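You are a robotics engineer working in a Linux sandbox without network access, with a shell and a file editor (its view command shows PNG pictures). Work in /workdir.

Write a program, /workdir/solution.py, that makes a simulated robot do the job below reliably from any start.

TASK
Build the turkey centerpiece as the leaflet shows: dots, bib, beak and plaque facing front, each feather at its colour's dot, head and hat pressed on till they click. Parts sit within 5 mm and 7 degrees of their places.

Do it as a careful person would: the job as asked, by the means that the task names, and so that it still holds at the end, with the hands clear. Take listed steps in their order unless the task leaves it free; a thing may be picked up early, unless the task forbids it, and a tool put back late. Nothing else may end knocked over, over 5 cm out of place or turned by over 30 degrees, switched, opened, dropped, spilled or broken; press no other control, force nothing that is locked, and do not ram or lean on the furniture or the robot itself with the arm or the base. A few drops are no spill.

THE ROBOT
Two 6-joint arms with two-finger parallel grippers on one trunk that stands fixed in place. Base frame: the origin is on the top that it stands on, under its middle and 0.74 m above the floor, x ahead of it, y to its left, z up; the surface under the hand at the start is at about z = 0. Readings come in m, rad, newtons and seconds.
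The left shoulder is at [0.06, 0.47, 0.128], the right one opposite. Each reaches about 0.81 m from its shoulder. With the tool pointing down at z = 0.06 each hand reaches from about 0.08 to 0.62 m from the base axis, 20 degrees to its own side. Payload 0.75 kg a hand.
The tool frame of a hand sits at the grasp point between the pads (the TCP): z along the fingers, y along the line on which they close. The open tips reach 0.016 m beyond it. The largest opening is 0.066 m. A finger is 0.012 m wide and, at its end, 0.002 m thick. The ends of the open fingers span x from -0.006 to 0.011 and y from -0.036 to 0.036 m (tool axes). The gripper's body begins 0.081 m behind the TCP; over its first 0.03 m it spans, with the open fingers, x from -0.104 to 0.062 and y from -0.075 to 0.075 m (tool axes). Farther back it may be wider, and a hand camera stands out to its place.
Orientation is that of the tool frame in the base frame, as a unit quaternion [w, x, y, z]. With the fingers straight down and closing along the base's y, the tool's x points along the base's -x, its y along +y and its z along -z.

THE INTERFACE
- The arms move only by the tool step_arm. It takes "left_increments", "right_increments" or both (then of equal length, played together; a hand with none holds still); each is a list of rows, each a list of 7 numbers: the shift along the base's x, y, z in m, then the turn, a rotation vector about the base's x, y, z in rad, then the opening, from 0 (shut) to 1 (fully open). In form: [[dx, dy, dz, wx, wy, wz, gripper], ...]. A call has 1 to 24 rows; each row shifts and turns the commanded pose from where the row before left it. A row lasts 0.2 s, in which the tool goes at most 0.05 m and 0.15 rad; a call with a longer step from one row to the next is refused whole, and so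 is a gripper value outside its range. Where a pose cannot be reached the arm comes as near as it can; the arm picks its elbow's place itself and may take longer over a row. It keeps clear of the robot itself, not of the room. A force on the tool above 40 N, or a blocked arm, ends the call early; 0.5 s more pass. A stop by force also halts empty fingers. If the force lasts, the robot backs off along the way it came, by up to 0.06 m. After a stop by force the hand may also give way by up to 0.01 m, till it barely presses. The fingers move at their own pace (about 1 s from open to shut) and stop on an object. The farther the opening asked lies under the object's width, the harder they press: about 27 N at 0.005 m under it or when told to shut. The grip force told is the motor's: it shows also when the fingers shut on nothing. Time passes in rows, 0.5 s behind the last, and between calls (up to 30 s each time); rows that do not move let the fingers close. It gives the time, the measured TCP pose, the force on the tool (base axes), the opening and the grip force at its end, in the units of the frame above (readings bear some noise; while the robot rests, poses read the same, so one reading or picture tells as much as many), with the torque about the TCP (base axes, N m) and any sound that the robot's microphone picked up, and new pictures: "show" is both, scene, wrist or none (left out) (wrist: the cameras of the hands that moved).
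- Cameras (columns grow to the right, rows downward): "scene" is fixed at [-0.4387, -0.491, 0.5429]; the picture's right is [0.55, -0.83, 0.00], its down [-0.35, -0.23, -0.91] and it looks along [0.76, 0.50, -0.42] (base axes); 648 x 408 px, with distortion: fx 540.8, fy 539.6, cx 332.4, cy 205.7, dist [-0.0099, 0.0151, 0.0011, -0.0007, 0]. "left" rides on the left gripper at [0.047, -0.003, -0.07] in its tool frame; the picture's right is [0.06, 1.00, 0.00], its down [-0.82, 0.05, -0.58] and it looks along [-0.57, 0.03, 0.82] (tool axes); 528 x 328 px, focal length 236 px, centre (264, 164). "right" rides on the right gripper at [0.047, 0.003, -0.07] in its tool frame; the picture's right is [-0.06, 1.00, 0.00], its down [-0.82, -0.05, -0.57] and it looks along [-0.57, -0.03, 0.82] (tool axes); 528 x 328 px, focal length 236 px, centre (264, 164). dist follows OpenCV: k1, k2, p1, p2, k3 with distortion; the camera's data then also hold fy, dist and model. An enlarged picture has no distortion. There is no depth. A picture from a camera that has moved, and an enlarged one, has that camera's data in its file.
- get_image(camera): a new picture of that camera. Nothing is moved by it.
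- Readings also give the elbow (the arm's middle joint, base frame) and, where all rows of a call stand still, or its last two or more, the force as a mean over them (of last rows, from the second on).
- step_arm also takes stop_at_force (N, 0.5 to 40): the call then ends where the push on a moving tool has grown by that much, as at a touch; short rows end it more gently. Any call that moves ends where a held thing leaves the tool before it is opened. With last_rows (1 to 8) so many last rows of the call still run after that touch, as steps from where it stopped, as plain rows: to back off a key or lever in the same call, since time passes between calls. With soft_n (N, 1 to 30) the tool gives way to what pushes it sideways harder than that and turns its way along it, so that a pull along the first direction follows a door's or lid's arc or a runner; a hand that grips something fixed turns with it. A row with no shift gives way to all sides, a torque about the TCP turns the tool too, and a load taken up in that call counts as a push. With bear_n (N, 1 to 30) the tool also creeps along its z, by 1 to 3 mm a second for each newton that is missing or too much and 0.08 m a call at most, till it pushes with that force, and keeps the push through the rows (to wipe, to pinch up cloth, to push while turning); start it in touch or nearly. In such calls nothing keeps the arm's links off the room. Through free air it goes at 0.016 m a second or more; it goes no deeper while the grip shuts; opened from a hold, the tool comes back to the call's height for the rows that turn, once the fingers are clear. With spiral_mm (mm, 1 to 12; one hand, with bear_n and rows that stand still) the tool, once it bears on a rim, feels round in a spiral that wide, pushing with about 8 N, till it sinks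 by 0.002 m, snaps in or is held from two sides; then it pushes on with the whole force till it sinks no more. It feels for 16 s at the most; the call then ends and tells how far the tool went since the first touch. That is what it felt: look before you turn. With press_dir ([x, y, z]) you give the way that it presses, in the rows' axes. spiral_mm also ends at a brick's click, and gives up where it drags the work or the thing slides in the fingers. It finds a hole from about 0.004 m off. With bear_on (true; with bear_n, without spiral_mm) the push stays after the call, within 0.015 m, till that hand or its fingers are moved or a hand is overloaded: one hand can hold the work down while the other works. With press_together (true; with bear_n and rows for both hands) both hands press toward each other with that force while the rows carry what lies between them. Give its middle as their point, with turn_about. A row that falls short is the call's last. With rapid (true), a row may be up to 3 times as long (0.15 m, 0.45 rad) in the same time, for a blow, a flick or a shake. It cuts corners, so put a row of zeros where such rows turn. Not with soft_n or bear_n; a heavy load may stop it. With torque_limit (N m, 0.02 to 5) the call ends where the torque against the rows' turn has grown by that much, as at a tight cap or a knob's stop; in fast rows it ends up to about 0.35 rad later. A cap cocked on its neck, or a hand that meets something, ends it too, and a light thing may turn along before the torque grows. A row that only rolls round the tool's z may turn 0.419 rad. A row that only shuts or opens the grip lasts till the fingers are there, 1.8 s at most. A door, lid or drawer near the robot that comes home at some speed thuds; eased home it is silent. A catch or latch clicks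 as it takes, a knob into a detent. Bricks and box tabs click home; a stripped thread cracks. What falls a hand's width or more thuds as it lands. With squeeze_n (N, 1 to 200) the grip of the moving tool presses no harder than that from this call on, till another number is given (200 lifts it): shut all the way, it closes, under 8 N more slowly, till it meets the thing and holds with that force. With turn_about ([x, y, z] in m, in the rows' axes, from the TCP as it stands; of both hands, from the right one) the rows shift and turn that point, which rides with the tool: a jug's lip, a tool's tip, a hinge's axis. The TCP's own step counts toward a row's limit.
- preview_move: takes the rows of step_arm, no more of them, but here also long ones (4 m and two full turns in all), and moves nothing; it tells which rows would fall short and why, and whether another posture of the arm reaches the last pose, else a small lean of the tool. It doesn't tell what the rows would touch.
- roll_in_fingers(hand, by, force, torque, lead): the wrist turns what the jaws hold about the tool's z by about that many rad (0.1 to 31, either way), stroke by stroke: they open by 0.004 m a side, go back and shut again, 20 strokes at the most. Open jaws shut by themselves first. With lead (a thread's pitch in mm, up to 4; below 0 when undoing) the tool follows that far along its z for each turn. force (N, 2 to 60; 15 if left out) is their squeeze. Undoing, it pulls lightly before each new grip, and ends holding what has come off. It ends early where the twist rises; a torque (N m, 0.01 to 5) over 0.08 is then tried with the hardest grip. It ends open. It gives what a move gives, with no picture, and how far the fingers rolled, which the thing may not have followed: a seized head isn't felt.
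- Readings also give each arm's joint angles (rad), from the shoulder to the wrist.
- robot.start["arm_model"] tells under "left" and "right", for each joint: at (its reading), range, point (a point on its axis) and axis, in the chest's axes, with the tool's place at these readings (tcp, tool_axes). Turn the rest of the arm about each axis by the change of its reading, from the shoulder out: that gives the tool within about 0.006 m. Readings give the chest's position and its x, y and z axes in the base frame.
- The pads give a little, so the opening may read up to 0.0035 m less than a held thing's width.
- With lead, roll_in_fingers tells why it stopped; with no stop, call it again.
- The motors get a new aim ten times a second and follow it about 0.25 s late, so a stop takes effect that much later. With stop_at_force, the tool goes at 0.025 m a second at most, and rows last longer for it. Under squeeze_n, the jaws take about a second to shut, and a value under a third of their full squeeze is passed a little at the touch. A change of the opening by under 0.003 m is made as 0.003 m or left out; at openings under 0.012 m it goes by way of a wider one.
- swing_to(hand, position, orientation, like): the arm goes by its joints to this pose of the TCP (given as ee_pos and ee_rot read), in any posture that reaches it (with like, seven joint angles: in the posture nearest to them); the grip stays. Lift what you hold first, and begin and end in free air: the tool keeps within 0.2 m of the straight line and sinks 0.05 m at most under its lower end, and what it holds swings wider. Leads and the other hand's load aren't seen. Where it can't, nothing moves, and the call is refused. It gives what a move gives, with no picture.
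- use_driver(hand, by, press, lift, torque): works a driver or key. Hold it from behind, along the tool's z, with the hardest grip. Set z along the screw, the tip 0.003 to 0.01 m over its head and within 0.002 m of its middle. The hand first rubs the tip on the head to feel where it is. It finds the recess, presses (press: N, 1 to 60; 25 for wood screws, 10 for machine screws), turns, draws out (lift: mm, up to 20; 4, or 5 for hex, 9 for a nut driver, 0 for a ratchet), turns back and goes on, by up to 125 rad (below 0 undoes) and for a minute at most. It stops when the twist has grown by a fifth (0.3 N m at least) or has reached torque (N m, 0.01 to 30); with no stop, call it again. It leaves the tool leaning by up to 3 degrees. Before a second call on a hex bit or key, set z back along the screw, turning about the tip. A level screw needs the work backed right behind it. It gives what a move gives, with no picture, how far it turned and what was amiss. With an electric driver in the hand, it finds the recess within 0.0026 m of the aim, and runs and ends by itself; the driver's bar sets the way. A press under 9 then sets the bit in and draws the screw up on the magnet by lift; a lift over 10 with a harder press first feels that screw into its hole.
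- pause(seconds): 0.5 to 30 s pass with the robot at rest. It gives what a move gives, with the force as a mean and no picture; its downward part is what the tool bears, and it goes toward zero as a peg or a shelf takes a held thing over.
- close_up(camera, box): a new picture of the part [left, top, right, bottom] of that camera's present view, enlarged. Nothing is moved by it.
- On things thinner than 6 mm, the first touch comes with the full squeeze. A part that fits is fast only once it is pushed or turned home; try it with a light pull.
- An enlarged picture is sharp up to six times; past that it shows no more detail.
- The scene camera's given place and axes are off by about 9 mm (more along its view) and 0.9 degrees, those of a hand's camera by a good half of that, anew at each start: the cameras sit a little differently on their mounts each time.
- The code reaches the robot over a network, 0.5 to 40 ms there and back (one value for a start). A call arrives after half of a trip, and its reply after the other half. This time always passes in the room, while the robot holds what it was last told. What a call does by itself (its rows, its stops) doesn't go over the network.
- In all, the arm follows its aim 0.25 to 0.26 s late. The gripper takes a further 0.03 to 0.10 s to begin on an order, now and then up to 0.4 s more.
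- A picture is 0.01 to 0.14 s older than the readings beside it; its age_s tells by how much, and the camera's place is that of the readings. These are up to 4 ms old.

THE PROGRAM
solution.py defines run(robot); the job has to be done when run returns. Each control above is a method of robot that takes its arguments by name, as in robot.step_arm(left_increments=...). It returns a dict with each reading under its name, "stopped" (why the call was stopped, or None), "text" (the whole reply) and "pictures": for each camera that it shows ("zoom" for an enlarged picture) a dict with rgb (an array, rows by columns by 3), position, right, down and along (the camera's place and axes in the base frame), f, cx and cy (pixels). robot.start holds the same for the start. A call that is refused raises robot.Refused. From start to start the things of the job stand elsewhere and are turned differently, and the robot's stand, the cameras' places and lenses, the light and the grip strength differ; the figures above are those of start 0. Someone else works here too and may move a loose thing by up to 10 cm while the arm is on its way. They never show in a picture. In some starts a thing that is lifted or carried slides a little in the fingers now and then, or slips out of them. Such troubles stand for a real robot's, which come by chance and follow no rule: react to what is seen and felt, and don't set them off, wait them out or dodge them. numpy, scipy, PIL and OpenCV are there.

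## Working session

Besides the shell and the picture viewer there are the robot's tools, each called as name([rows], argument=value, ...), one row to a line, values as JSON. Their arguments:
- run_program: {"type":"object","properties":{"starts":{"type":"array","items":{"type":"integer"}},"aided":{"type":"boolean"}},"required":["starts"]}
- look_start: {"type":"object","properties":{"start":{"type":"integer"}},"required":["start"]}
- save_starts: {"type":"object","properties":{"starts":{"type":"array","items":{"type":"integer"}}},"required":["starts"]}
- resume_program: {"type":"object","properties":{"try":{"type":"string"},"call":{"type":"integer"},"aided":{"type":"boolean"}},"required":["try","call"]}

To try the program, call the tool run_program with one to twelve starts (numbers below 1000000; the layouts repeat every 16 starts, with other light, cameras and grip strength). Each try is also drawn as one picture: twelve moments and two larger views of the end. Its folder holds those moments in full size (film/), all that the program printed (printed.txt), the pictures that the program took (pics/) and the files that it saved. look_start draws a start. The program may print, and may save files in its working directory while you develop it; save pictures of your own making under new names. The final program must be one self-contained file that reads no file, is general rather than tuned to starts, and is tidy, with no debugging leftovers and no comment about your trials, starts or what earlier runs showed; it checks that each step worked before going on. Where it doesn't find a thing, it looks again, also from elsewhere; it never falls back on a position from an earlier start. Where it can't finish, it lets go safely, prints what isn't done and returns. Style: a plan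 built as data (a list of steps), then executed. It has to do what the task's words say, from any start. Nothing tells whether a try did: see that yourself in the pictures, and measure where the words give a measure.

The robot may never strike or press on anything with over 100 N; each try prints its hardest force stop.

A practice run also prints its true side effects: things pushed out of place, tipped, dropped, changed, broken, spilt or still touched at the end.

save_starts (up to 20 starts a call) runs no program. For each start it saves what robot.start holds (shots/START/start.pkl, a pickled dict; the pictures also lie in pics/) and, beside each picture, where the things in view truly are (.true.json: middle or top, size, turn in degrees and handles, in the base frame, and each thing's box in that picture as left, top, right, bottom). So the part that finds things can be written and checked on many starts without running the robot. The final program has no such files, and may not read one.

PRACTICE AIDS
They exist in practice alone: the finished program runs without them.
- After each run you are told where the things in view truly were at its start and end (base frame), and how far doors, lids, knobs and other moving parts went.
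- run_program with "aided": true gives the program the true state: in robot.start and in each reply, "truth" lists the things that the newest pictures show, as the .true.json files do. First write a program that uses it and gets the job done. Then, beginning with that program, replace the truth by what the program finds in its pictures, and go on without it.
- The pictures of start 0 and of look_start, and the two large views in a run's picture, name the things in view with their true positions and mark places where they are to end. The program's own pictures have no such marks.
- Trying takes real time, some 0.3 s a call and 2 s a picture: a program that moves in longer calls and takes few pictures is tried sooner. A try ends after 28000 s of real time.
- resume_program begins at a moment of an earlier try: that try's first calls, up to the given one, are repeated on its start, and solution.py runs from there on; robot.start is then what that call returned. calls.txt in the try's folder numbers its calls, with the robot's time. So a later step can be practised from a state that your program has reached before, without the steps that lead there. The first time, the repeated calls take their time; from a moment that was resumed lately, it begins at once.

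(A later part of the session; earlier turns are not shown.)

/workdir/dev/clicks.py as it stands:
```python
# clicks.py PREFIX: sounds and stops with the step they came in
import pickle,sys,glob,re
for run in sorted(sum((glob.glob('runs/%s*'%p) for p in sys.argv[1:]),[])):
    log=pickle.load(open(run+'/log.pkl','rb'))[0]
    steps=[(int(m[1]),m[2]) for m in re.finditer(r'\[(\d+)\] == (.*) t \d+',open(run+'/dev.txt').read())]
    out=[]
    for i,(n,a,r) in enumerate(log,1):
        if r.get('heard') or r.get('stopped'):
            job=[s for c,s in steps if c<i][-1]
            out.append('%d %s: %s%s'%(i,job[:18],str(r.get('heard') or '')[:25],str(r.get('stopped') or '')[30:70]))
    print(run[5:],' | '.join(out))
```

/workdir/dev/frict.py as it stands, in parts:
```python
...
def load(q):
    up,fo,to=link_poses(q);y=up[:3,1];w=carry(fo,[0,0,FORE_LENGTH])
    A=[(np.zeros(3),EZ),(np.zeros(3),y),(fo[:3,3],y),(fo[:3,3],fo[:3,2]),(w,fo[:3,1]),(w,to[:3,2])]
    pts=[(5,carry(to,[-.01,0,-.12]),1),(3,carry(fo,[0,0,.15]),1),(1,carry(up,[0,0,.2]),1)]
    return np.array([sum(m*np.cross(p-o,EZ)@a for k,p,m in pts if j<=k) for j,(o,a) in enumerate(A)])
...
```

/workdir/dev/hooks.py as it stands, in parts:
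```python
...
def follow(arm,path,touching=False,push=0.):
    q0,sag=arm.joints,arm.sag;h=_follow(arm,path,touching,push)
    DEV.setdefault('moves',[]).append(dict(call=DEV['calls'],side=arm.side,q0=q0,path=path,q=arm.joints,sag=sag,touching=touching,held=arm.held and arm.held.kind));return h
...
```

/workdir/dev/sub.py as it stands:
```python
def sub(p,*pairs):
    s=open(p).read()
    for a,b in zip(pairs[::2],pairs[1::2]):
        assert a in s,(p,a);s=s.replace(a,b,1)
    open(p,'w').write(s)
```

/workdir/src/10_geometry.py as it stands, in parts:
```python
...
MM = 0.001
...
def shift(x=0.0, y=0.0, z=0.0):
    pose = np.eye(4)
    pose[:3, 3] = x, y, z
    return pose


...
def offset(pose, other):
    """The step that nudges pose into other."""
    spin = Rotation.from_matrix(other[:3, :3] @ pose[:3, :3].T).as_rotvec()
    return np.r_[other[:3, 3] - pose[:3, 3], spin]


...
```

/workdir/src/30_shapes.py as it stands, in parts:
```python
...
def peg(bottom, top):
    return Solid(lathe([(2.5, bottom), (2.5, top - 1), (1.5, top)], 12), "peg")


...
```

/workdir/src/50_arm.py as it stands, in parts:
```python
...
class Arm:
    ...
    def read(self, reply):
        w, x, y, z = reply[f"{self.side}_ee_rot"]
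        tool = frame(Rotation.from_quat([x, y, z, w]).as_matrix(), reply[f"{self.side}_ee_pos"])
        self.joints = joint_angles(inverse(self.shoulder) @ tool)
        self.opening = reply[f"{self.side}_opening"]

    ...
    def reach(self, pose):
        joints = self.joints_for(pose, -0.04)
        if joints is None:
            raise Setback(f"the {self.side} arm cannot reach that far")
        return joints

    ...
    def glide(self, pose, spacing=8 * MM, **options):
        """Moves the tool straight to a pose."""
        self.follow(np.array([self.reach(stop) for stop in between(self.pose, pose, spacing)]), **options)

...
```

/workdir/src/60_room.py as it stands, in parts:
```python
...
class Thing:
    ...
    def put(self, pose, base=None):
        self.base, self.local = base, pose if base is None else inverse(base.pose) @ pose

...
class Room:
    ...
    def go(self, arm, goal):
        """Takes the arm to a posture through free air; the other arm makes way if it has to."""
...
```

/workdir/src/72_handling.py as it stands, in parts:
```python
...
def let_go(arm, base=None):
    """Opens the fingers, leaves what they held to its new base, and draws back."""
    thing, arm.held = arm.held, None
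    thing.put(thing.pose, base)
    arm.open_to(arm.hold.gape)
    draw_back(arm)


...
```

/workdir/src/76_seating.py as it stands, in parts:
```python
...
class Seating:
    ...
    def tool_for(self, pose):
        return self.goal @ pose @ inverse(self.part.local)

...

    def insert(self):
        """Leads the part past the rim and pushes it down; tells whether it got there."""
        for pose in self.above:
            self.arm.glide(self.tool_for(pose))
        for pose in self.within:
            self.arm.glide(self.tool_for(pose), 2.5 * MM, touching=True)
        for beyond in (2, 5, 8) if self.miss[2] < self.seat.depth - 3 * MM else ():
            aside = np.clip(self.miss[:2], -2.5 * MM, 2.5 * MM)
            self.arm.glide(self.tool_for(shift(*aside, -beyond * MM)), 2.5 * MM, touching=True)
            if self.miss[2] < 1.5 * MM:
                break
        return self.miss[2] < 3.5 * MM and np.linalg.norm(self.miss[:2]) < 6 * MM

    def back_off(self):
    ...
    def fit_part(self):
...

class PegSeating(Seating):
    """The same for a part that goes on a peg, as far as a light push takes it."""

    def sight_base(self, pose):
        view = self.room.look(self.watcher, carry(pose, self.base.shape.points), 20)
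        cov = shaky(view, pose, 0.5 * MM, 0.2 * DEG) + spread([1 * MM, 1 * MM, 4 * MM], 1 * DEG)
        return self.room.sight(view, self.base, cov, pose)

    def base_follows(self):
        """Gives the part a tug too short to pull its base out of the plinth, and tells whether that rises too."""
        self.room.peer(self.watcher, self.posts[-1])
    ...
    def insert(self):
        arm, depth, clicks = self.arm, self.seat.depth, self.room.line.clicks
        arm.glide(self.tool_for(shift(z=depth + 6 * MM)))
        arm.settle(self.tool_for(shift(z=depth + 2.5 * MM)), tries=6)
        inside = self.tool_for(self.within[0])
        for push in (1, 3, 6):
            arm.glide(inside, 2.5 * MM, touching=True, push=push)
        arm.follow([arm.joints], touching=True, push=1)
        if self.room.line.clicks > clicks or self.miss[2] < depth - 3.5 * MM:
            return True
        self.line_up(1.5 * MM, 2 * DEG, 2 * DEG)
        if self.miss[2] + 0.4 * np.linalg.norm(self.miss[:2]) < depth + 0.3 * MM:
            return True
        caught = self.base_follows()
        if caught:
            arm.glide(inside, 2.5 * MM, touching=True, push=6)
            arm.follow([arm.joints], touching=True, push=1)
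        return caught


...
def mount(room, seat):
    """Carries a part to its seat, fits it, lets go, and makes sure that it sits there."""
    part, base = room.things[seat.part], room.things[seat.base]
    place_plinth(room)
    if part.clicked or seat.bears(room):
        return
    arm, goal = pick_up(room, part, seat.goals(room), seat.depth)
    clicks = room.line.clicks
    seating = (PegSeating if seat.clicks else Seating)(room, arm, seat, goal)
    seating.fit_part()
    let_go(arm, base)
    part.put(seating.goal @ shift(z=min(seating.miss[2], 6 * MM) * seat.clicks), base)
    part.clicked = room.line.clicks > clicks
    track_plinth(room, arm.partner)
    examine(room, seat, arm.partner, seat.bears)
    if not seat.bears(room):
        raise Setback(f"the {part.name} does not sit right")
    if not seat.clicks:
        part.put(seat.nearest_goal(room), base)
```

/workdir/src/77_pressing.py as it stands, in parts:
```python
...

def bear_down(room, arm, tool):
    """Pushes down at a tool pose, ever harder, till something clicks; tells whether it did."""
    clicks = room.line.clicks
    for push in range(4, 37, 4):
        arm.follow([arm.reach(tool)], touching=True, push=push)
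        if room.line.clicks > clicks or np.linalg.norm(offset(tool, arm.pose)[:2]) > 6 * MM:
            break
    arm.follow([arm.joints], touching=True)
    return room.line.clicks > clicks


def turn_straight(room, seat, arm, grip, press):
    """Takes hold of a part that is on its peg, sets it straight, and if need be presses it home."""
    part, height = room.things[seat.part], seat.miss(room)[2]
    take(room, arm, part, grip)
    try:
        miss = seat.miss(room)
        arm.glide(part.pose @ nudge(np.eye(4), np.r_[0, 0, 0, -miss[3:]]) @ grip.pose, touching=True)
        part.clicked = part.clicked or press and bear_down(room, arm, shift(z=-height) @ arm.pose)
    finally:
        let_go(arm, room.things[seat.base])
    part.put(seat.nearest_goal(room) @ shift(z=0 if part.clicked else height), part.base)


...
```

```bash
cd /workdir && grep -h "insert.*OUT" runs/02[2-5]*/dev.txt | cut -c1-75 | awk '{$1="";print}' | head -30; grep -h "insert.* IN" runs/02[3-5]*/dev.txt | wc -l; cat > dev/release.py <<'EOF'
# release.py KIND PREFIXES: the part's true pose around its release, and how the hand moved
import pickle,sys,glob,re,numpy as np
np.set_printoptions(precision=1,suppress=True,linewidth=200)
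kind=sys.argv[1]
for run in sorted(sum((glob.glob('runs/%s*'%p) for p in sys.argv[2:]),[])):
    log=pickle.load(open(run+'/log.pkl','rb'))[0];txt=open(run+'/dev.txt').read()
    for m in re.finditer(r'\[(\d+)\]  insert %s IN'%kind,txt):
        c=int(m[1]);side=[k for k in log[c][1] if 'incr' in k][0].split('_')[0]
        def T(i):
            t=[t for t in log[i-1][2].get('truth') or [] if kind in t['name']]
            return '%d/%d'%(round(1000*t[0]['foot_top_z'][1]),t[0]['tilt']) if t else '-'
        mine=[i for i in range(c-25,c+1) if side+'_increments' in log[i-1][1]][-4:]
        prev=[i for i in range(c-5,c+1) if 't' in log[i-1][2]][-1]
        P=lambda i:np.array(log[i-1][2][side+'_ee_pos'])*1000
        F=lambda i:np.array(log[i-1][2][side+'_ft_force'])
        print(run[5:].ljust(12),*[T(i) for i in mine],'|',T(c),'>',T(c+1),T(c+3),'creep',P(prev)-P(mine[-1]),'jump',P(c+1)-P(prev),'dF',F(c+1)-F(prev))
EOF
python3 dev/release.py head 022 023 024 025
```

```text
 insert feather OUT [-0.3 -6.2 2.3 -1.4 0.1 0. ] yellow [277, 93,
 insert feather OUT [-0.2 -3.7 23.6 -1.1 0. 0.1] yellow [277, 94,
 insert feather OUT [-0.9 0.7 20.7 0.6 -0.3 0.3] orange [241, 74,
 insert body OUT [ 2.8 6.8 2.3 0.9 -0.3 -0. ] body [306, 50, 68] y
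 insert feather OUT [-1.2 -2.7 23.3 -0.9 -0.1 0.1] orange [272, 95,
 insert plaque OUT [ 2.6 1.2 14. 0.7 -1.5 0.1] plaque [362, 16, 5
 insert plaque OUT [ 4.9 -0.4 11.7 0.7 -1.4 0.1] plaque [364, 15, 4
 insert plaque OUT [ 0.7 -0.6 4.2 0.4 -0.8 -0.1] plaque [364, 13, 3
 insert plaque OUT [ 3.4 2.8 15.3 0.6 -1.5 0.7] plaque [359, 13, 5
 insert plaque OUT [ 1.8 1.4 4. 0.3 -1.1 0.3] plaque [258, -87,
 insert feather OUT [ 5.1 3.6 2. 1.1 -0.6 -0.3] red [143, 14, 115
 insert feather OUT [ 0.1 0.6 20.6 0.5 -0.2 0.1] orange [248, 69,
 insert feather OUT [-0.2 -1.8 26.6 -1.1 0.3 0. ] orange [239, 78,
 insert feather OUT [-2.7 -5.9 1.8 -1. 0.2 0.3] orange [247, 79,
 insert head OUT [ 0.7 0.6 15.8 -1.1 0.1 -0.5] head [280, 31, 142]
 insert plaque OUT [ 2.5 0.3 3.6 0.3 -0.9 0.2] plaque [341, -2, 4
 insert feather OUT [-4.9 -3.9 1.5 -1.2 0.4 -0.1] red [150, 37, 115
 insert feather OUT [ 0.3 -0.8 23.9 -0.7 -0.1 0.1] yellow [286, 100,
 insert feather OUT [-0.2 -6.3 1.6 -1.3 0. 0.1] yellow [288, 96,
 insert feather OUT [-1.2 -6.1 1.8 -1.2 0.2 0.1] yellow [283, 93,
 insert feather OUT [-0.7 -6.3 2. -1.1 0.2 -0. ] yellow [286, 89,
 insert feather OUT [ 1.1 -0.5 20.8 -0.4 -0.1 0.2] teal [353, 135, 1
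 insert feather OUT [-0.5 -6. 1.6 -1.3 0.1 0.1] yellow [227, 62,
 insert body OUT [ 3.6 6.6 2.9 1.1 -0.8 0.1] body [253, 18, 68] y
227
022_start0   155/4 155/4 155/4 154/4 | 155/4 > 154/4 154/4 creep [0.4 0.5 0.9] jump [0. 0. 0.] dF [ 0.3  0.4 -0.7]
022_start1   153/0 153/0 152/0 154/0 | 154/0 > 153/0 153/0 creep [-1.3  0.1 -0.7] jump [-0.5  0.7  0.6] dF [-0.5 -0.2  0.7]
022_start13  154/1 154/1 153/1 153/1 | 154/0 > 154/1 154/1 creep [0.  0.8 0.3] jump [0. 0. 0.] dF [1.4 1.6 1. ]
022_start2   153/1 152/1 151/1 151/1 | 151/1 > 151/1 151/1 creep [-0.2 -0.7  0.6] jump [ 0.6 -0.5 -0.2] dF [-2.1 -3.9 -1.2]
022_start6   156/2 160/2 156/2 156/2 | 156/2 > 86/87 79/123 creep [0. 0. 0.] jump [-0.1 -0.1  0. ] dF [-1.8 -3.3 -4.2]
023_start1   153/0 153/1 153/0 153/1 | 153/1 > 153/1 153/1 creep [-0.3 -0.7 -0.2] jump [-0.6  0.5  0.7] dF [3.3 3.2 1.9]
023_start6   153/0 153/0 153/0 153/0 | 153/0 > 153/0 153/0 creep [-0.1  0.   0. ] jump [0.  0.  0.1] dF [ 0.3 -0.2  0.1]
023_start7   154/0 153/1 153/0 153/0 | 153/1 > 154/2 154/2 creep [ 0.5 -0.8  0.4] jump [-0.2  0.   0.1] dF [1.7 2.1 1.7]
023_start9   153/1 152/1 152/1 152/1 | 152/1 > 152/1 152/1 creep [0.3 0.6 0. ] jump [-0.3  0.1  0. ] dF [-0.8  0.3  0. ]
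024_start10  153/0 153/0 153/0 153/0 | 153/0 > 153/1 153/1 creep [-0.5 -0.3  0.3] jump [ 0.2 -1.  -0.2] dF [-5.5 -6.3 -3.3]
024_start11  153/1 152/0 152/0 152/0 | 152/0 > 152/1 152/1 creep [0.3 0.1 0. ] jump [ 0.3  0.9 -1.5] dF [3.8 9.8 2.4]
024_start12  153/0 153/0 153/1 153/0 | 153/0 > 153/0 153/0 creep [ 0.  -0.2  0. ] jump [0.3 0.4 0. ] dF [1.7 4.7 0.7]
024_start14  154/1 154/1 152/1 152/1 | 152/1 > 152/1 152/1 creep [ 1.1 -0.7  0.2] jump [0.2 0.  0.1] dF [-1.2 -2.  -0.1]
024_start15  154/1 154/2 155/5 156/5 | 155/5 > 155/6 155/6 creep [ 0.2 -0.2 -0.1] jump [ 0.1 -0.6  0. ] dF [-3.4 -5.4 -2.3]
024_start8   153/0 153/0 152/0 152/0 | 152/0 > 152/0 152/0 creep [ 0.1 -0.3  0.1] jump [-0.3  1.  -1.7] dF [1.8 5.4 2.1]
025_start20  152/0 152/0 152/0 152/1 | 153/1 > 153/1 153/1 creep [ 0.5 -0.1  0.3] jump [-0.5  0.2  0.2] dF [-0.5  1.2 -0.2]
025_start21  155/3 154/2 153/2 154/2 | 154/2 > 44/108 54/101 creep [ 0.  -0.7  0.1] jump [-0.2 -1.4  0. ] dF [ -4.8 -10.3  -2.8]
025_start22  152/0 152/0 151/0 151/0 | 151/0 > 151/0 151/0 creep [-0.1  0.   0. ] jump [ 0.  -0.1  0. ] dF [0.4 2.6 0.1]
025_start23  153/0 153/0 153/0 154/0 | 154/0 > 154/2 154/2 creep [1.2 0.5 0.8] jump [ 0.1  1.1 -0.1] dF [1.5 0.8 1.7]
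025_start24  153/0 152/0 152/0 153/1 | 153/1 > 153/2 153/2 creep [ 0.2 -0.2  0. ] jump [0. 0. 0.] dF [1.2 0.9 0.7]
025_start25  154/0 152/0 152/0 153/0 | 152/0 > 152/1 152/1 creep [ 0.4 -0.1 -0.4] jump [0.1 0.3 0.1] dF [0.4 1.9 0.5]
025_start26  154/3 154/3 153/2 153/3 | 153/3 > 153/3 153/3 creep [ 0.2 -0.5 -0.1] jump [-0.2 -0.2 -0.2] dF [-4.8 -5.1 -3.8]
025_start27  154/0 153/0 152/0 153/0 | 154/0 > 154/0 154/0 creep [0.2 0.9 1. ] jump [-0.3  1.1  0. ] dF [2.3 4.8 2.3]
025_start28  153/0 152/1 152/0 152/0 | 152/1 > 152/0 152/0 creep [ 0.1 -0.3 -0.1] jump [0. 0. 0.] dF [-1.3 -0.3  1.4]
```

```bash
cd /workdir && grep "insert [pbf][lao].*OUT" runs/02[2-5]*/dev.txt | sed 's/runs.//;s/.dev.txt//' | cut -c1-130; echo; for k in fan body plaque feather; do echo $k $(grep -h "insert $k IN" runs/02[3-5]*/dev.txt | sed 's/.*IN \[//' | awk '{print $3}' | sort -n | awk '{a[NR]=$1} END{print NR,a[1],a[int(NR/2)],a[int(NR*.9)],a[NR]}'); done; grep -h " bear" runs/02[3-5]*/dev.txt | sed 's/.*bear//' | tr -s ' ' | tr '\n' ';'
```

```text
022_start0:[502]  insert body OUT [ 2.8  6.8  2.3  0.9 -0.3 -0. ] body [306, 50, 68] y32.0 t4
022_start1:[707]  insert plaque OUT [ 2.6  1.2 14.   0.7 -1.5  0.1] plaque [362, 16, 50] y29.0 t1
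022_start1:[765]  insert plaque OUT [ 4.9 -0.4 11.7  0.7 -1.4  0.1] plaque [364, 15, 46] y29.0 t5
022_start1:[782]  insert plaque OUT [ 0.7 -0.6  4.2  0.4 -0.8 -0.1] plaque [364, 13, 39] y28.0 t2
022_start1:[796]  insert plaque OUT [ 3.4  2.8 15.3  0.6 -1.5  0.7] plaque [359, 13, 50] y29.0 t3
022_start13:[608]  insert plaque OUT [ 1.8  1.4  4.   0.3 -1.1  0.3] plaque [258, -87, 39] y19.0 t0
024_start12:[623]  insert plaque OUT [ 2.5  0.3  3.6  0.3 -0.9  0.2] plaque [341, -2, 40] y29.0 t2
025_start25:[484]  insert body OUT [ 3.6  6.6  2.9  1.1 -0.8  0.1] body [253, 18, 68] y29.0 t4

fan 20 0.4 0.8 1.1 1.3
body 19 1.2 1.4 1.8 2.2
plaque 18 1.1 1.9 2.7 3.4
feather 133 -0.9 1.4 1.8 2.1
 True left [-0.3 0.4 -0.7]; True left [ 1.8 -2.4 3.7]; True right [-0.1 -1.7 -1.9]; True left [-0.5 0.8 1.9]; True left [ 0.6 -1.5 0.3]; True left [ 0.5 -0.7 0.6]; True left [-0.6 1. 1.7]; True left [-0.5 -0.3 -1.4]; True left [ 1.2 -0. 1.5]; True left [ 0.1 -0.2 -0.6]; True left [-0.5 0.2 2.9]; True left [-0.4 0.5 -0.7]; True left [-0.7 -0.1 -3.1]; True left [ 0.7 -0.2 2.6]; True left [ 0.6 -0.9 -0.2]; True left [-0.3 -0.2 3. ]; True left [-0.3 0.6 -0.8]; True left [ 0.4 -1.1 -0.6]; True left [ 0.6 -2.2 2.8]; True right [ 0.4 -0.4 0.1]; True right [-0.2 0.4 0.5]; True left [-0.2 0.9 -1.5]; True left [-0.6 0.6 2.7]; True left [-0.4 0.1 -2.2]; True left [0.1 0.2 0.7]; True left [-0.1 -0.2 3.1]; True left [0.1 0.4 0.3]; True left [-0. -0.3 2.5]; True left [ 0.7 0.5 -1. ]; True left [ 0.1 -1. -0.9]; True left [ 0.5 -0.9 1. ];
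```

```bash
cd /workdir
cat > /tmp/e.py <<'EOF'
exec(open('/workdir/dev/sub.py').read())
sub('src/76_seating.py',
'''        for beyond in (2, 5, 8) if self.miss[2] < self.seat.depth - 3 * MM else ():
            aside = np.clip(self.miss[:2], -2.5 * MM, 2.5 * MM)
            self.arm.glide(self.tool_for(shift(*aside, -beyond * MM)), 2.5 * MM, touching=True)
            if self.miss[2] < 1.5 * MM:
                break
        return self.miss[2] < 3.5 * MM and np.linalg.norm(self.miss[:2]) < 6 * MM
''','''        for beyond in (2, 5, 8) if self.miss[2] < self.seat.depth - 3 * MM else ():
            aside, height = np.clip(self.miss[:2], -2 * MM, 2 * MM), self.miss[2]
            self.arm.glide(self.tool_for(shift(*aside, -beyond * MM)), 2.5 * MM, touching=True)
            if self.miss[2] < 1.5 * MM or height - 0.7 * MM < self.miss[2] < 3 * MM:
                break
        return self.miss[2] < self.seat.depth / 2 and np.linalg.norm(self.miss[:2]) < 10 * MM
''',
'''class PegSeating(Seating):
    """The same for a part that goes on a peg, as far as a light push takes it."""
''','''def bear_down(room, arm, tool):
    """Pushes down at a tool pose, ever harder, till something clicks or gives way; tells whether it clicked."""
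    clicks = room.line.clicks
    for push in range(4, 37, 4):
        arm.follow([arm.reach(tool)], touching=True, push=push)
        miss = offset(tool, arm.pose)
        if room.line.clicks > clicks or np.linalg.norm(miss[:2]) > 6 * MM or miss[2] < -5 * MM:
            break
    arm.follow([arm.joints], touching=True)
    return room.line.clicks > clicks


class PegSeating(Seating):
    """The same for a part that goes on a peg."""
''',
'''    def insert(self):
        arm, depth, clicks = self.arm, self.seat.depth, self.room.line.clicks
''','''    def engage(self):
        """Sets the part on with a light push; tells whether the peg has entered its hole."""
        arm, depth, clicks = self.arm, self.seat.depth, self.room.line.clicks
''',
'''        caught = self.base_follows()
        if caught:
            arm.glide(inside, 2.5 * MM, touching=True, push=6)
            arm.follow([arm.joints], touching=True, push=1)
        return caught
''','''        return self.base_follows()

    def insert(self):
        clicks = self.room.line.clicks
        engaged = self.engage()
        if engaged and self.room.line.clicks == clicks:
            self.arm.glide(self.tool_for(self.within[0]), 2.5 * MM, touching=True, push=2)
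            bear_down(self.room, self.arm, self.tool_for(np.eye(4)))
        self.part.clicked = self.room.line.clicks > clicks
        return engaged
''',
'''    clicks = room.line.clicks
    seating = (PegSeating if seat.clicks else Seating)(room, arm, seat, goal)
    seating.fit_part()
    let_go(arm, base)
    part.put(seating.goal @ shift(z=min(seating.miss[2], 6 * MM) * seat.clicks), base)
    part.clicked = room.line.clicks > clicks
''','''    seating = (PegSeating if seat.clicks else Seating)(room, arm, seat, goal)
    seating.fit_part()
    height = np.clip(seating.miss[2], 0, 6 * MM) if seat.clicks and not part.clicked else 0
    let_go(arm, base)
    part.put(seating.goal @ shift(z=height), base)
''')
s=open('src/77_pressing.py').read()
a=s.index('def bear_down');b=s.index('def turn_straight')
open('src/77_pressing.py','w').write(s[:a]+s[b:])
EOF
python3 /tmp/e.py; ./build.sh dev/hooks.py dev/full.py; python3 dev/fake.py 0 | tail -3 | cut -c1-100
```

```text
The turkey is built.
BAD **fan 468.4/-120/0 **yel 342.4/39/0 **gre 239.5/39/-20 **ora 477.9/39/-20 **red 387.2/39/-40 **p
```

run_program(starts=[19,21,29,30,31,32], aided=true)

```text
start 19: the program ran to its end; ended at 1384 s after 632 calls; force stops 0; side effects: none; picture: runs/026_start19/film.png
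truly, at the start (base frame, m): turkey plinth middle [0.385, -0.014, 0.016], turned -147.0 degrees; tail fan middle [0.484, -0.274, 0.041], turned -53.0 degrees; purple feather middle [0.335, 0.385, 0.066], turned -88.0 degrees; red feather middle [0.246, 0.351, 0.066], turned -88.0 degrees; orange feather middle [0.242, 0.475, 0.066], turned -88.0 degrees; yellow feather middle [0.337, 0.323, 0.066], turned -88.0 degrees; green feather middle [0.248, 0.289, 0.066], turned -88.0 degrees; teal feather middle [0.333, 0.447, 0.066], turned -88.0 degrees; pink feather middle [0.244, 0.413, 0.066], turned -88.0 degrees; turkey body middle [0.127, 0.042, 0.045], turned 53.0 degrees; thanks plaque middle [0.224, -0.174, 0.018], turned -85.0 degrees; turkey head middle [0.27, -0.331, 0.021], turned -95.0 degrees; pilgrim hat middle [0.383, -0.369, 0.014], turned -119.0 degrees; feather holder middle [0.29, 0.384, 0.013], turned -88.0 degrees; turkey leaflet middle [0.537, 0.367, 0.133], turned -90.0 degrees; yellow tempera bottle middle [0.735, -0.4, 0.071], turned 0.0 degrees
truly, at the end (base frame, m): turkey plinth middle [0.313, 0.049, 0.016], turned 31.0 degrees; tail fan middle [0.285, 0.097, 0.062], turned 31.0 degrees; purple feather middle [0.206, 0.051, 0.087], turned -149.0 degrees; red feather middle [0.226, 0.062, 0.115], turned -149.0 degrees; orange feather middle [0.253, 0.076, 0.134], turned 31.0 degrees; yellow feather middle [0.286, 0.098, 0.14], turned 31.0 degrees; green feather middle [0.318, 0.115, 0.134], turned 31.0 degrees; teal feather middle [0.343, 0.132, 0.115], turned 31.0 degrees; pink feather middle [0.362, 0.143, 0.087], turned -149.0 degrees; turkey body middle [0.314, 0.047, 0.066], turned 31.0 degrees; thanks plaque middle [0.344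, -0.002, 0.039], turned 31.0 degrees; turkey head middle [0.316, 0.043, 0.126], turned 31.0 degrees; pilgrim hat middle [0.314, 0.047, 0.154], turned 166.0 degrees; turkey leaflet middle [0.537, 0.367, 0.133], turned -90.0 degrees; feather holder middle [0.29, 0.384, 0.013], turned -88.0 degrees
The turkey is built.
OK fan 0.8/0/0 yel 2.2/0/3 gre 3.9/0/3 ora 3.2/0/3 red 2.1/0/3 pur 2.4/0/3 tea 2.6/0/3 pin 2.2/0/3 bod 0.5/0/0 hea 0.6/0/0 hat 0.3/0/0 pla 0.4/0/0

start 21: the program ran to its end; ended at 1425 s after 650 calls; force stops 0; side effects: none; picture: runs/026_start21/film.png
truly, at the start (base frame, m): turkey plinth middle [0.275, 0.09, 0.016], turned 163.0 degrees; tail fan middle [0.472, -0.252, 0.041], turned -112.0 degrees; purple feather middle [0.374, 0.336, 0.066], turned -99.0 degrees; red feather middle [0.281, 0.32, 0.066], turned -99.0 degrees; orange feather middle [0.3, 0.442, 0.066], turned -99.0 degrees; yellow feather middle [0.365, 0.275, 0.066], turned -99.0 degrees; green feather middle [0.271, 0.258, 0.066], turned -99.0 degrees; teal feather middle [0.384, 0.397, 0.066], turned -99.0 degrees; pink feather middle [0.291, 0.381, 0.066], turned -99.0 degrees; turkey body middle [0.101, -0.091, 0.045], turned 137.0 degrees; thanks plaque middle [0.279, -0.153, 0.018], turned -86.0 degrees; turkey head middle [0.336, -0.214, 0.021], turned -87.0 degrees; pilgrim hat middle [0.435, -0.417, 0.014], turned 27.0 degrees; feather holder middle [0.33, 0.343, 0.013], turned -99.0 degrees; turkey leaflet middle [0.664, 0.428, 0.133], turned -93.0 degrees
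truly, at the end (base frame, m): turkey plinth middle [0.313, 0.051, 0.016], turned 34.0 degrees; tail fan middle [0.281, 0.097, 0.062], turned 34.0 degrees; purple feather middle [0.206, 0.047, 0.087], turned -146.0 degrees; red feather middle [0.225, 0.059, 0.115], turned -146.0 degrees; orange feather middle [0.25, 0.076, 0.133], turned -146.0 degrees; yellow feather middle [0.283, 0.099, 0.14], turned 34.0 degrees; green feather middle [0.312, 0.118, 0.133], turned 34.0 degrees; teal feather middle [0.338, 0.136, 0.115], turned 34.0 degrees; pink feather middle [0.356, 0.149, 0.087], turned 34.0 degrees; turkey body middle [0.315, 0.049, 0.066], turned 34.0 degrees; thanks plaque middle [0.347, 0.001, 0.039], turned 34.0 degrees; turkey head middle [0.317, 0.045, 0.126], turned 35.0 degrees; pilgrim hat middle [0.315, 0.049, 0.154], turned -67.0 degrees; feather holder middle [0.33, 0.343, 0.013], turned -99.0 degrees; turkey leaflet middle [0.664, 0.428, 0.133], turned -93.0 degrees
The turkey is built.
OK fan 0.8/0/0 yel 2.1/0/3 gre 1.6/0/3 ora 3.2/0/3 red 2.7/0/3 pur 2.6/0/3 tea 2.5/0/3 pin 2.4/0/3 bod 0.9/0/0 hea 0.4/1/0 hat 1.0/0/0 pla 0.5/0/0

start 29: the program ran to its end; ended at 1317 s after 604 calls; force stops 0; side effects: none; picture: runs/026_start29/film.png
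truly, at the start (base frame, m): turkey plinth middle [0.362, -0.168, 0.016], turned -7.0 degrees; tail fan middle [0.382, -0.379, 0.041], turned -93.0 degrees; purple feather middle [0.405, 0.208, 0.066], turned -93.0 degrees; red feather middle [0.313, 0.181, 0.066], turned -93.0 degrees; orange feather middle [0.319, 0.305, 0.066], turned -93.0 degrees; yellow feather middle [0.402, 0.146, 0.066], turned -93.0 degrees; green feather middle [0.31, 0.119, 0.066], turned -93.0 degrees; teal feather middle [0.408, 0.27, 0.066], turned -93.0 degrees; pink feather middle [0.316, 0.243, 0.066], turned -93.0 degrees; turkey body middle [0.231, -0.478, 0.045], turned -168.0 degrees; thanks plaque middle [0.187, -0.289, 0.018], turned -125.0 degrees; turkey head middle [0.249, -0.399, 0.021], turned -93.0 degrees; pilgrim hat middle [0.317, -0.503, 0.014], turned 31.0 degrees; turkey leaflet middle [0.59, 0.329, 0.133], turned -81.0 degrees; feather holder middle [0.36, 0.21, 0.013], turned -93.0 degrees
truly, at the end (base frame, m): turkey plinth middle [0.238, -0.03, 0.016], turned 19.0 degrees; tail fan middle [0.22, 0.023, 0.062], turned 19.0 degrees; purple feather middle [0.133, -0.006, 0.087], turned -161.0 degrees; red feather middle [0.155, 0.001, 0.115], turned -161.0 degrees; orange feather middle [0.184, 0.011, 0.133], turned -161.0 degrees; yellow feather middle [0.222, 0.023, 0.14], turned 19.0 degrees; green feather middle [0.255, 0.035, 0.133], turned 19.0 degrees; teal feather middle [0.284, 0.044, 0.115], turned 19.0 degrees; pink feather middle [0.306, 0.052, 0.087], turned 19.0 degrees; turkey body middle [0.238, -0.031, 0.066], turned 19.0 degrees; thanks plaque middle [0.257, -0.087, 0.039], turned 19.0 degrees; turkey head middle [0.24, -0.036, 0.126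], turned 18.0 degrees; pilgrim hat middle [0.238, -0.031, 0.154], turned -139.0 degrees; turkey leaflet middle [0.59, 0.329, 0.133], turned -81.0 degrees; yellow tempera bottle middle [0.685, -0.5, 0.071], turned 0.0 degrees
The turkey is built.
OK fan 0.2/0/0 yel 2.3/0/3 gre 2.2/0/3 ora 2.7/0/3 red 2.6/0/3 pur 3.1/0/3 tea 2.0/0/3 pin 2.6/0/3 bod 1.5/0/0 hea 0.6/-1/0 hat 1.1/0/0 pla 0.6/0/0

start 30: the program ran to its end; ended at 1455 s after 671 calls; force stops 0; side effects: none; picture: runs/026_start30/film.png
truly, at the start (base frame, m): turkey plinth middle [0.242, 0.034, 0.016], turned 35.0 degrees; tail fan middle [0.469, -0.286, 0.041], turned -80.0 degrees; purple feather middle [0.423, 0.352, 0.066], turned -82.0 degrees; red feather middle [0.338, 0.309, 0.066], turned -82.0 degrees; orange feather middle [0.321, 0.432, 0.066], turned -82.0 degrees; yellow feather middle [0.432, 0.291, 0.066], turned -82.0 degrees; green feather middle [0.347, 0.248, 0.066], turned -82.0 degrees; teal feather middle [0.414, 0.414, 0.066], turned -82.0 degrees; pink feather middle [0.33, 0.37, 0.066], turned -82.0 degrees; turkey body middle [0.465, 0.097, 0.045], turned 55.0 degrees; thanks plaque middle [0.253, -0.287, 0.018], turned -117.0 degrees; turkey head middle [0.347, -0.186, 0.021], turned -80.0 degrees; pilgrim hat middle [0.407, -0.357, 0.014], turned -84.0 degrees; feather holder middle [0.379, 0.346, 0.013], turned -82.0 degrees; turkey leaflet middle [0.682, 0.333, 0.133], turned -84.0 degrees
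truly, at the end (base frame, m): turkey plinth middle [0.308, 0.044, 0.016], turned 31.0 degrees; tail fan middle [0.28, 0.092, 0.062], turned 31.0 degrees; purple feather middle [0.201, 0.046, 0.087], turned -149.0 degrees; red feather middle [0.221, 0.056, 0.115], turned -149.0 degrees; orange feather middle [0.248, 0.071, 0.134], turned -149.0 degrees; yellow feather middle [0.279, 0.091, 0.141], turned 31.0 degrees; green feather middle [0.311, 0.112, 0.134], turned 31.0 degrees; teal feather middle [0.339, 0.126, 0.115], turned 31.0 degrees; pink feather middle [0.357, 0.139, 0.087], turned 31.0 degrees; turkey body middle [0.308, 0.041, 0.066], turned 30.0 degrees; thanks plaque middle [0.338, -0.008, 0.039], turned 31.0 degrees; turkey head middle [0.311, 0.037, 0.126], turned 30.0 degrees; pilgrim hat middle [0.308, 0.041, 0.154], turned -136.0 degrees; feather holder middle [0.378, 0.346, 0.013], turned -82.0 degrees
Setback at 'stand the body in the plinth': the body does not go into its place.
The turkey is built.
OK fan 0.8/0/0 yel 1.8/0/1 gre 2.7/0/3 ora 3.2/0/3 red 2.7/0/3 pur 2.4/0/3 tea 3.4/0/3 pin 2.5/0/3 bod 1.6/-1/0 hea 1.2/-1/0 hat 1.7/0/0 pla 1.1/0/0

start 31: the program ran to its end; ended at 875 s after 400 calls; force stops 0; side effects: none; picture: runs/026_start31/film.png
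truly, at the start (base frame, m): turkey plinth middle [0.323, -0.11, 0.016], turned 49.0 degrees; tail fan middle [0.359, -0.391, 0.041], turned -96.0 degrees; purple feather middle [0.373, 0.255, 0.066], turned -55.0 degrees; red feather middle [0.317, 0.178, 0.066], turned -55.0 degrees; orange feather middle [0.246, 0.279, 0.066], turned -55.0 degrees; yellow feather middle [0.409, 0.204, 0.066], turned -55.0 degrees; green feather middle [0.353, 0.127, 0.066], turned -55.0 degrees; teal feather middle [0.338, 0.306, 0.066], turned -55.0 degrees; pink feather middle [0.282, 0.229, 0.066], turned -55.0 degrees; turkey body middle [0.493, -0.372, 0.045], turned 27.0 degrees; thanks plaque middle [0.185, -0.322, 0.018], turned -105.0 degrees; turkey head middle [0.262, -0.4, 0.021], turned -70.0 degrees; pilgrim hat middle [0.302, -0.512, 0.014], turned 167.0 degrees; feather holder middle [0.337, 0.229, 0.013], turned -55.0 degrees
truly, at the end (base frame, m): turkey plinth middle [0.237, 0.01, 0.016], turned 20.0 degrees; tail fan middle [0.218, 0.063, 0.062], turned 20.0 degrees; purple feather middle [0.127, 0.031, 0.088], turned -160.0 degrees; red feather middle [0.154, 0.038, 0.115], turned 20.0 degrees; orange feather middle [0.182, 0.05, 0.133], turned -160.0 degrees; yellow feather middle [0.22, 0.064, 0.14], turned 20.0 degrees; green feather middle [0.253, 0.076, 0.133], turned 20.0 degrees; teal feather middle [0.338, 0.306, 0.066], turned -55.0 degrees; pink feather middle [0.282, 0.229, 0.066], turned -55.0 degrees; turkey body middle [0.493, -0.372, 0.045], turned 27.0 degrees; thanks plaque middle [0.185, -0.322, 0.018], turned -105.0 degrees; turkey head middle [0.262, -0.4, 0.021], turned -70.0 degrees; pilgrim hat middle [0.302, -0.512, 0.014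], turned 167.0 degrees; yellow tempera bottle middle [0.685, -0.5, 0.071], turned 0.0 degrees
Setback at 'put the purple feather in at its dot': the purple feather does not sit right.
Setback at 'put the purple feather in at its dot': no hand can carry the purple feather to its place.
Setback at 'put the purple feather in at its dot': no hand can carry the purple feather to its place.
Setback at 'put the purple feather in at its dot': no hand can carry the purple feather to its place.
Setback at 'put the purple feather in at its dot': no hand can carry the purple feather to its place.
Setback at 'put the purple feather in at its dot': no hand can carry the purple feather to its place.
Not done: put the purple feather in at its dot; put the teal feather in at its dot; put the pink feather in at its dot; stand the body in the plinth; set the head on; press the head home; set the hat on; press the hat home; stand the plaque in the plinth; look the turkey over
BAD fan 0.4/0/0 yel 2.6/0/3 gre 2.6/0/3 ora 3.0/0/3 red 2.9/0/3 **pur 7.5/0/4 **tea 233.7/-75/-40 **pin 139.2/-75/-60 **bod 458.1/7/0 **hea 417.6/-90/0 **hat 542.4/0/0 **pla 285.8/-125/0

start 32: the program ran to its end; ended at 1324 s after 607 calls; force stops 0; side effects: none; picture: runs/026_start32/film.png
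truly, at the start (base frame, m): turkey plinth middle [0.206, 0.073, 0.016], turned 35.0 degrees; tail fan middle [0.428, -0.274, 0.041], turned -85.0 degrees; purple feather middle [0.451, 0.388, 0.066], turned -106.0 degrees; red feather middle [0.356, 0.384, 0.066], turned -106.0 degrees; orange feather middle [0.391, 0.503, 0.066], turned -106.0 degrees; yellow feather middle [0.434, 0.329, 0.066], turned -106.0 degrees; green feather middle [0.339, 0.324, 0.066], turned -106.0 degrees; teal feather middle [0.469, 0.448, 0.066], turned -106.0 degrees; pink feather middle [0.373, 0.443, 0.066], turned -106.0 degrees; turkey body middle [0.488, -0.025, 0.045], turned -89.0 degrees; thanks plaque middle [0.203, -0.305, 0.018], turned 108.0 degrees; turkey head middle [0.321, -0.241, 0.021], turned -143.0 degrees; pilgrim hat middle [0.455, -0.403, 0.014], turned 169.0 degrees; feather holder middle [0.408, 0.401, 0.013], turned -106.0 degrees; turkey leaflet middle [0.682, 0.276, 0.133], turned -99.0 degrees
truly, at the end (base frame, m): turkey plinth middle [0.306, 0.048, 0.016], turned 31.0 degrees; tail fan middle [0.277, 0.095, 0.062], turned 31.0 degrees; purple feather middle [0.199, 0.048, 0.087], turned -149.0 degrees; red feather middle [0.218, 0.06, 0.115], turned -149.0 degrees; orange feather middle [0.245, 0.076, 0.133], turned -149.0 degrees; yellow feather middle [0.279, 0.096, 0.14], turned 31.0 degrees; green feather middle [0.309, 0.115, 0.133], turned 31.0 degrees; teal feather middle [0.335, 0.131, 0.115], turned 31.0 degrees; pink feather middle [0.354, 0.142, 0.087], turned 31.0 degrees; turkey body middle [0.307, 0.046, 0.066], turned 31.0 degrees; thanks plaque middle [0.338, -0.003, 0.039], turned 32.0 degrees; turkey head middle [0.31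, 0.042, 0.126], turned 31.0 degrees; pilgrim hat middle [0.307, 0.046, 0.154], turned -10.0 degrees; feather holder middle [0.408, 0.401, 0.013], turned -106.0 degrees
The turkey is built.
OK fan 1.0/0/0 yel 1.9/0/3 gre 2.1/0/3 ora 2.9/0/3 red 3.4/0/3 pur 3.3/0/3 tea 1.8/0/3 pin 1.5/0/3 bod 0.5/0/0 hea 0.5/0/0 hat 0.3/0/0 pla 1.2/1/0
```

```bash
cd /workdir && python3 dev/clicks.py 026 | cut -c1-200; grep -h " bear \|examine head" runs/026*/dev.txt | cut -c1-100; sed -n '/purple feather in/,/SETBACK/p' runs/026_start31/dev.txt | cut -c1-140 | head -22; sed -n '/stand the body/,/set the head/p' runs/026_start30/dev.txt | cut -c1-130
```

```text
026_start19 523 set the head on: snap | 569 set the hat on: snap
026_start21 526 set the head on: snap | 568 set the hat on: snap
026_start29 500 set the head on: snap | 544 set the hat on: snap
026_start30 564 set the head on: snap | 610 set the hat on: snap
026_start31 
026_start32 502 set the head on: snap | 543 set the hat on: snap
[524]  bear True right [ 0.1  0.  -1.3]
[534]  examine head [-0.  -0.3  0.3 -0.1 -0.2  0.2] head [317, 44, 126] y32.0 t0
[570]  bear True right [0.  0.8 1.2]
[628]  examine head [ 0.2 -1.7  1.   0.3 -0.1  0.1] head [316, 43, 126] y31.0 t0
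[527]  bear True right [-0.3 -0.4  0.2]
[538]  examine head [ 0.1 -0.2  0.1  0.1 -0.1 -0.1] head [317, 46, 126] y35.0 t0
[646]  examine head [ 0.3 -1.8  0.6 -0.1  0.3  0.4] head [317, 45, 126] y35.0 t0
[501]  bear True right [-0.   0.5 -0.7]
[511]  examine head [-0.  -0.2  0.2  0.2  0.2 -0.3] head [240, -36, 126] y18.0 t0
[545]  bear True right [ 0.3 -0.4  0.5]
[600]  examine head [ 0.7 -1.4  1.3  0.1  1.4  1.1] head [240, -36, 126] y18.0 t0
[565]  bear True right [ 0.1 -0.5  0.7]
[576]  examine head [-0.  -0.1  0.1  0.1  0.1  0. ] head [311, 38, 126] y31.0 t0
[611]  bear True right [-0.8 -0.1  0.4]
[667]  examine head [ 0.1 -1.5  0.6 -0.2 -0.1 -0.5] head [311, 37, 126] y30.0 t0
[503]  bear True right [-0.5 -0.6  0.4]
[514]  examine head [ 0.  -0.1  0.2  0.1  0.8 -0.2] head [310, 44, 126] y32.0 t1
[544]  bear True right [-0.1 -2.   0.8]
[603]  examine head [ 0.7 -1.3  1.1 -0.   1.1 -0. ] head [310, 42, 126] y31.0 t0
[327] == put the purple feather in at its dot t 718 cpu 37
[334]    recheck sup 0.87 [-1.2  0.4  3.2 -0.8 -0.4 -1.8]
[336]    recheck sup 0.88 [ 0.5 -0.4 -0.5 -0.1 -0.2 -0. ]
[340]  took purple feather left lean 50 op 6.8
[348]    cmp r sup 0.66 0.92 [ 2.4  1.7 -0.9 -3.2  0.5  2.8] 
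[351]    cmp r sup 0.57 0.85 [ 0.  -1.6 -1.6  1.1 -0.3  0.5] 
[352]    cmp l sup 0.77 0.50 0.59 [-0.2 -0.4 -0.3  0.5 -0.1 -0.8] UNCOUNTED
[355]  insert feather OUT [ 2.1  1.6 23.3  1.2 -0.5  0.1] purple [113, 24, 98] y-164.0 t60
[358]    plinth sup 0.90 [-0.3 -0.2 -0.2]
[360]    cmp r sup 0.58 0.86 [ 1.4 -1.1  1.5  0.7  0.1  0.8] 
[364]    cmp r sup 0.65 0.93 [-1.2  1.7 -0.9 -0.9  0.1  0.1] 
[365]    cmp l sup 0.36 0.52 0.61 [-0.1 -0.1 -0.   0.  -0.1 -0.5] UNCOUNTED
[371]  insert feather IN [ 4.9  2.7  6.2  1.4 -0.8  0.1] purple [127, 29, 89] y-165.0 t64
[375]    plinth sup 0.88 [ 2.2  0.8 -0.4]
[376]    cmp r sup 0.63 0.93 [-0.4 -1.4  5.1 -0.1  3.5 -0.1] 
[380]    cmp r sup 0.64 0.98 [-0.2  1.1  1.1  0.2 -0.2  0.1] 
[386]    cmp l sup 0.86 0.97 [-0.3  0.5 -0.1  0.8  0.5 -0.3] 
[386]  examine purple feather [-0.9  0.1  6.1  1.   3.9 -0.3] purple [127, 31, 88] y-160.0 t64
[386] !! SETBACK in do : the purple feather does not sit right
[428] == stand the body in the plinth t 958 cpu 41
[434]    recheck sup 0.75 [-0.2 -2.5 -0.  -0.   0.3  0.2]
[436]    recheck sup 0.73 [ 0.1 -0.1 -0.4  0.3 -0.1  0.2]
[442]  took body left lean 10 op 17.7
[449]    cmp r sup 0.95 0.66 0.66 [ 0.3  0.5  0.5 -0.5  0.1 -0.3] 
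[453]    cmp r sup 0.95 0.87 [ 0.9 -1.5  1.4 -0.   0.  -0.2] 
[454]    cmp l sup 0.93 0.74 [ 0.   0.   0.   0.3 -0.   0.2] 
[459]  insert body OUT [-15.6  -6.1  18.1  -1.7   0.7  -0.5] body [300, 34, 83] y32.0 t5
[462]    plinth sup 0.96 [-0.1  0.5 -0. ]
[464]    cmp r sup 0.94 0.89 [ 9.2  2.8 -1.   1.3 -5.5  1.3] 
[469]    cmp r sup 0.96 0.68 0.66 [-1.4  0.2  1.5  0.   0.1  0.1] 
[470]    cmp l sup 0.96 0.72 [-0.   0.2  0.   0.4  0.   0.3] 
[475]  insert body OUT [-23.1  -6.7  22.9  -1.9   1.2  -0.8] body [294, 29, 88] y32.0 t4
[478]    plinth sup 0.91 [-0.6 -0.2  0. ]
[480]    cmp r sup 0.95 0.67 0.67 [ 5.2  2.  -0.2  1.2 -4.2  1.3] 
[485]    cmp r sup 0.95 0.90 [ 0.3 -0.7  0.2 -0.6 -0.4  0.2] 
[486]    cmp l sup 0.94 0.74 [ 0.1  0.  -0.   0.4 -0.   0.2] 
[491]  insert body OUT [-14.3  -8.9  29.1  -2.5   1.    0.2] body [300, 31, 94] y32.0 t2
[494]    plinth sup 0.96 [ 0.7 -0.   0.1]
[494] !! SETBACK in do : the body does not go into its place
[503]    cmp r sup 0.96 0.71 [ 1.5  0.9 -0.4  0.3 -0.8  0.8] 
[506]    cmp r sup 0.82 0.87 [-0.  -0.5  0.5 -0.3  0.  -0. ] 
[507]    cmp l sup 0.92 0.70 [-0.  -0.1  0.1  0.3  0.  -0. ] 
[513]  insert body IN [-1.2 -0.5  2.1 -0.2  0.3 -0.1] body [309, 43, 67] y31.0 t0
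[517]    plinth sup 0.93 [ 0.  -0.3 -0.1]
[518]    cmp r sup 0.92 0.89 [ 1.8 -0.6  0.3 -0.3 -0.2 -0.3] 
[518]  examine body [ 1.8 -0.6  0.3 -0.3 -0.2 -0.3] body [309, 43, 66] y31.0 t0
[518] == set the head on t 1160 cpu 45
```

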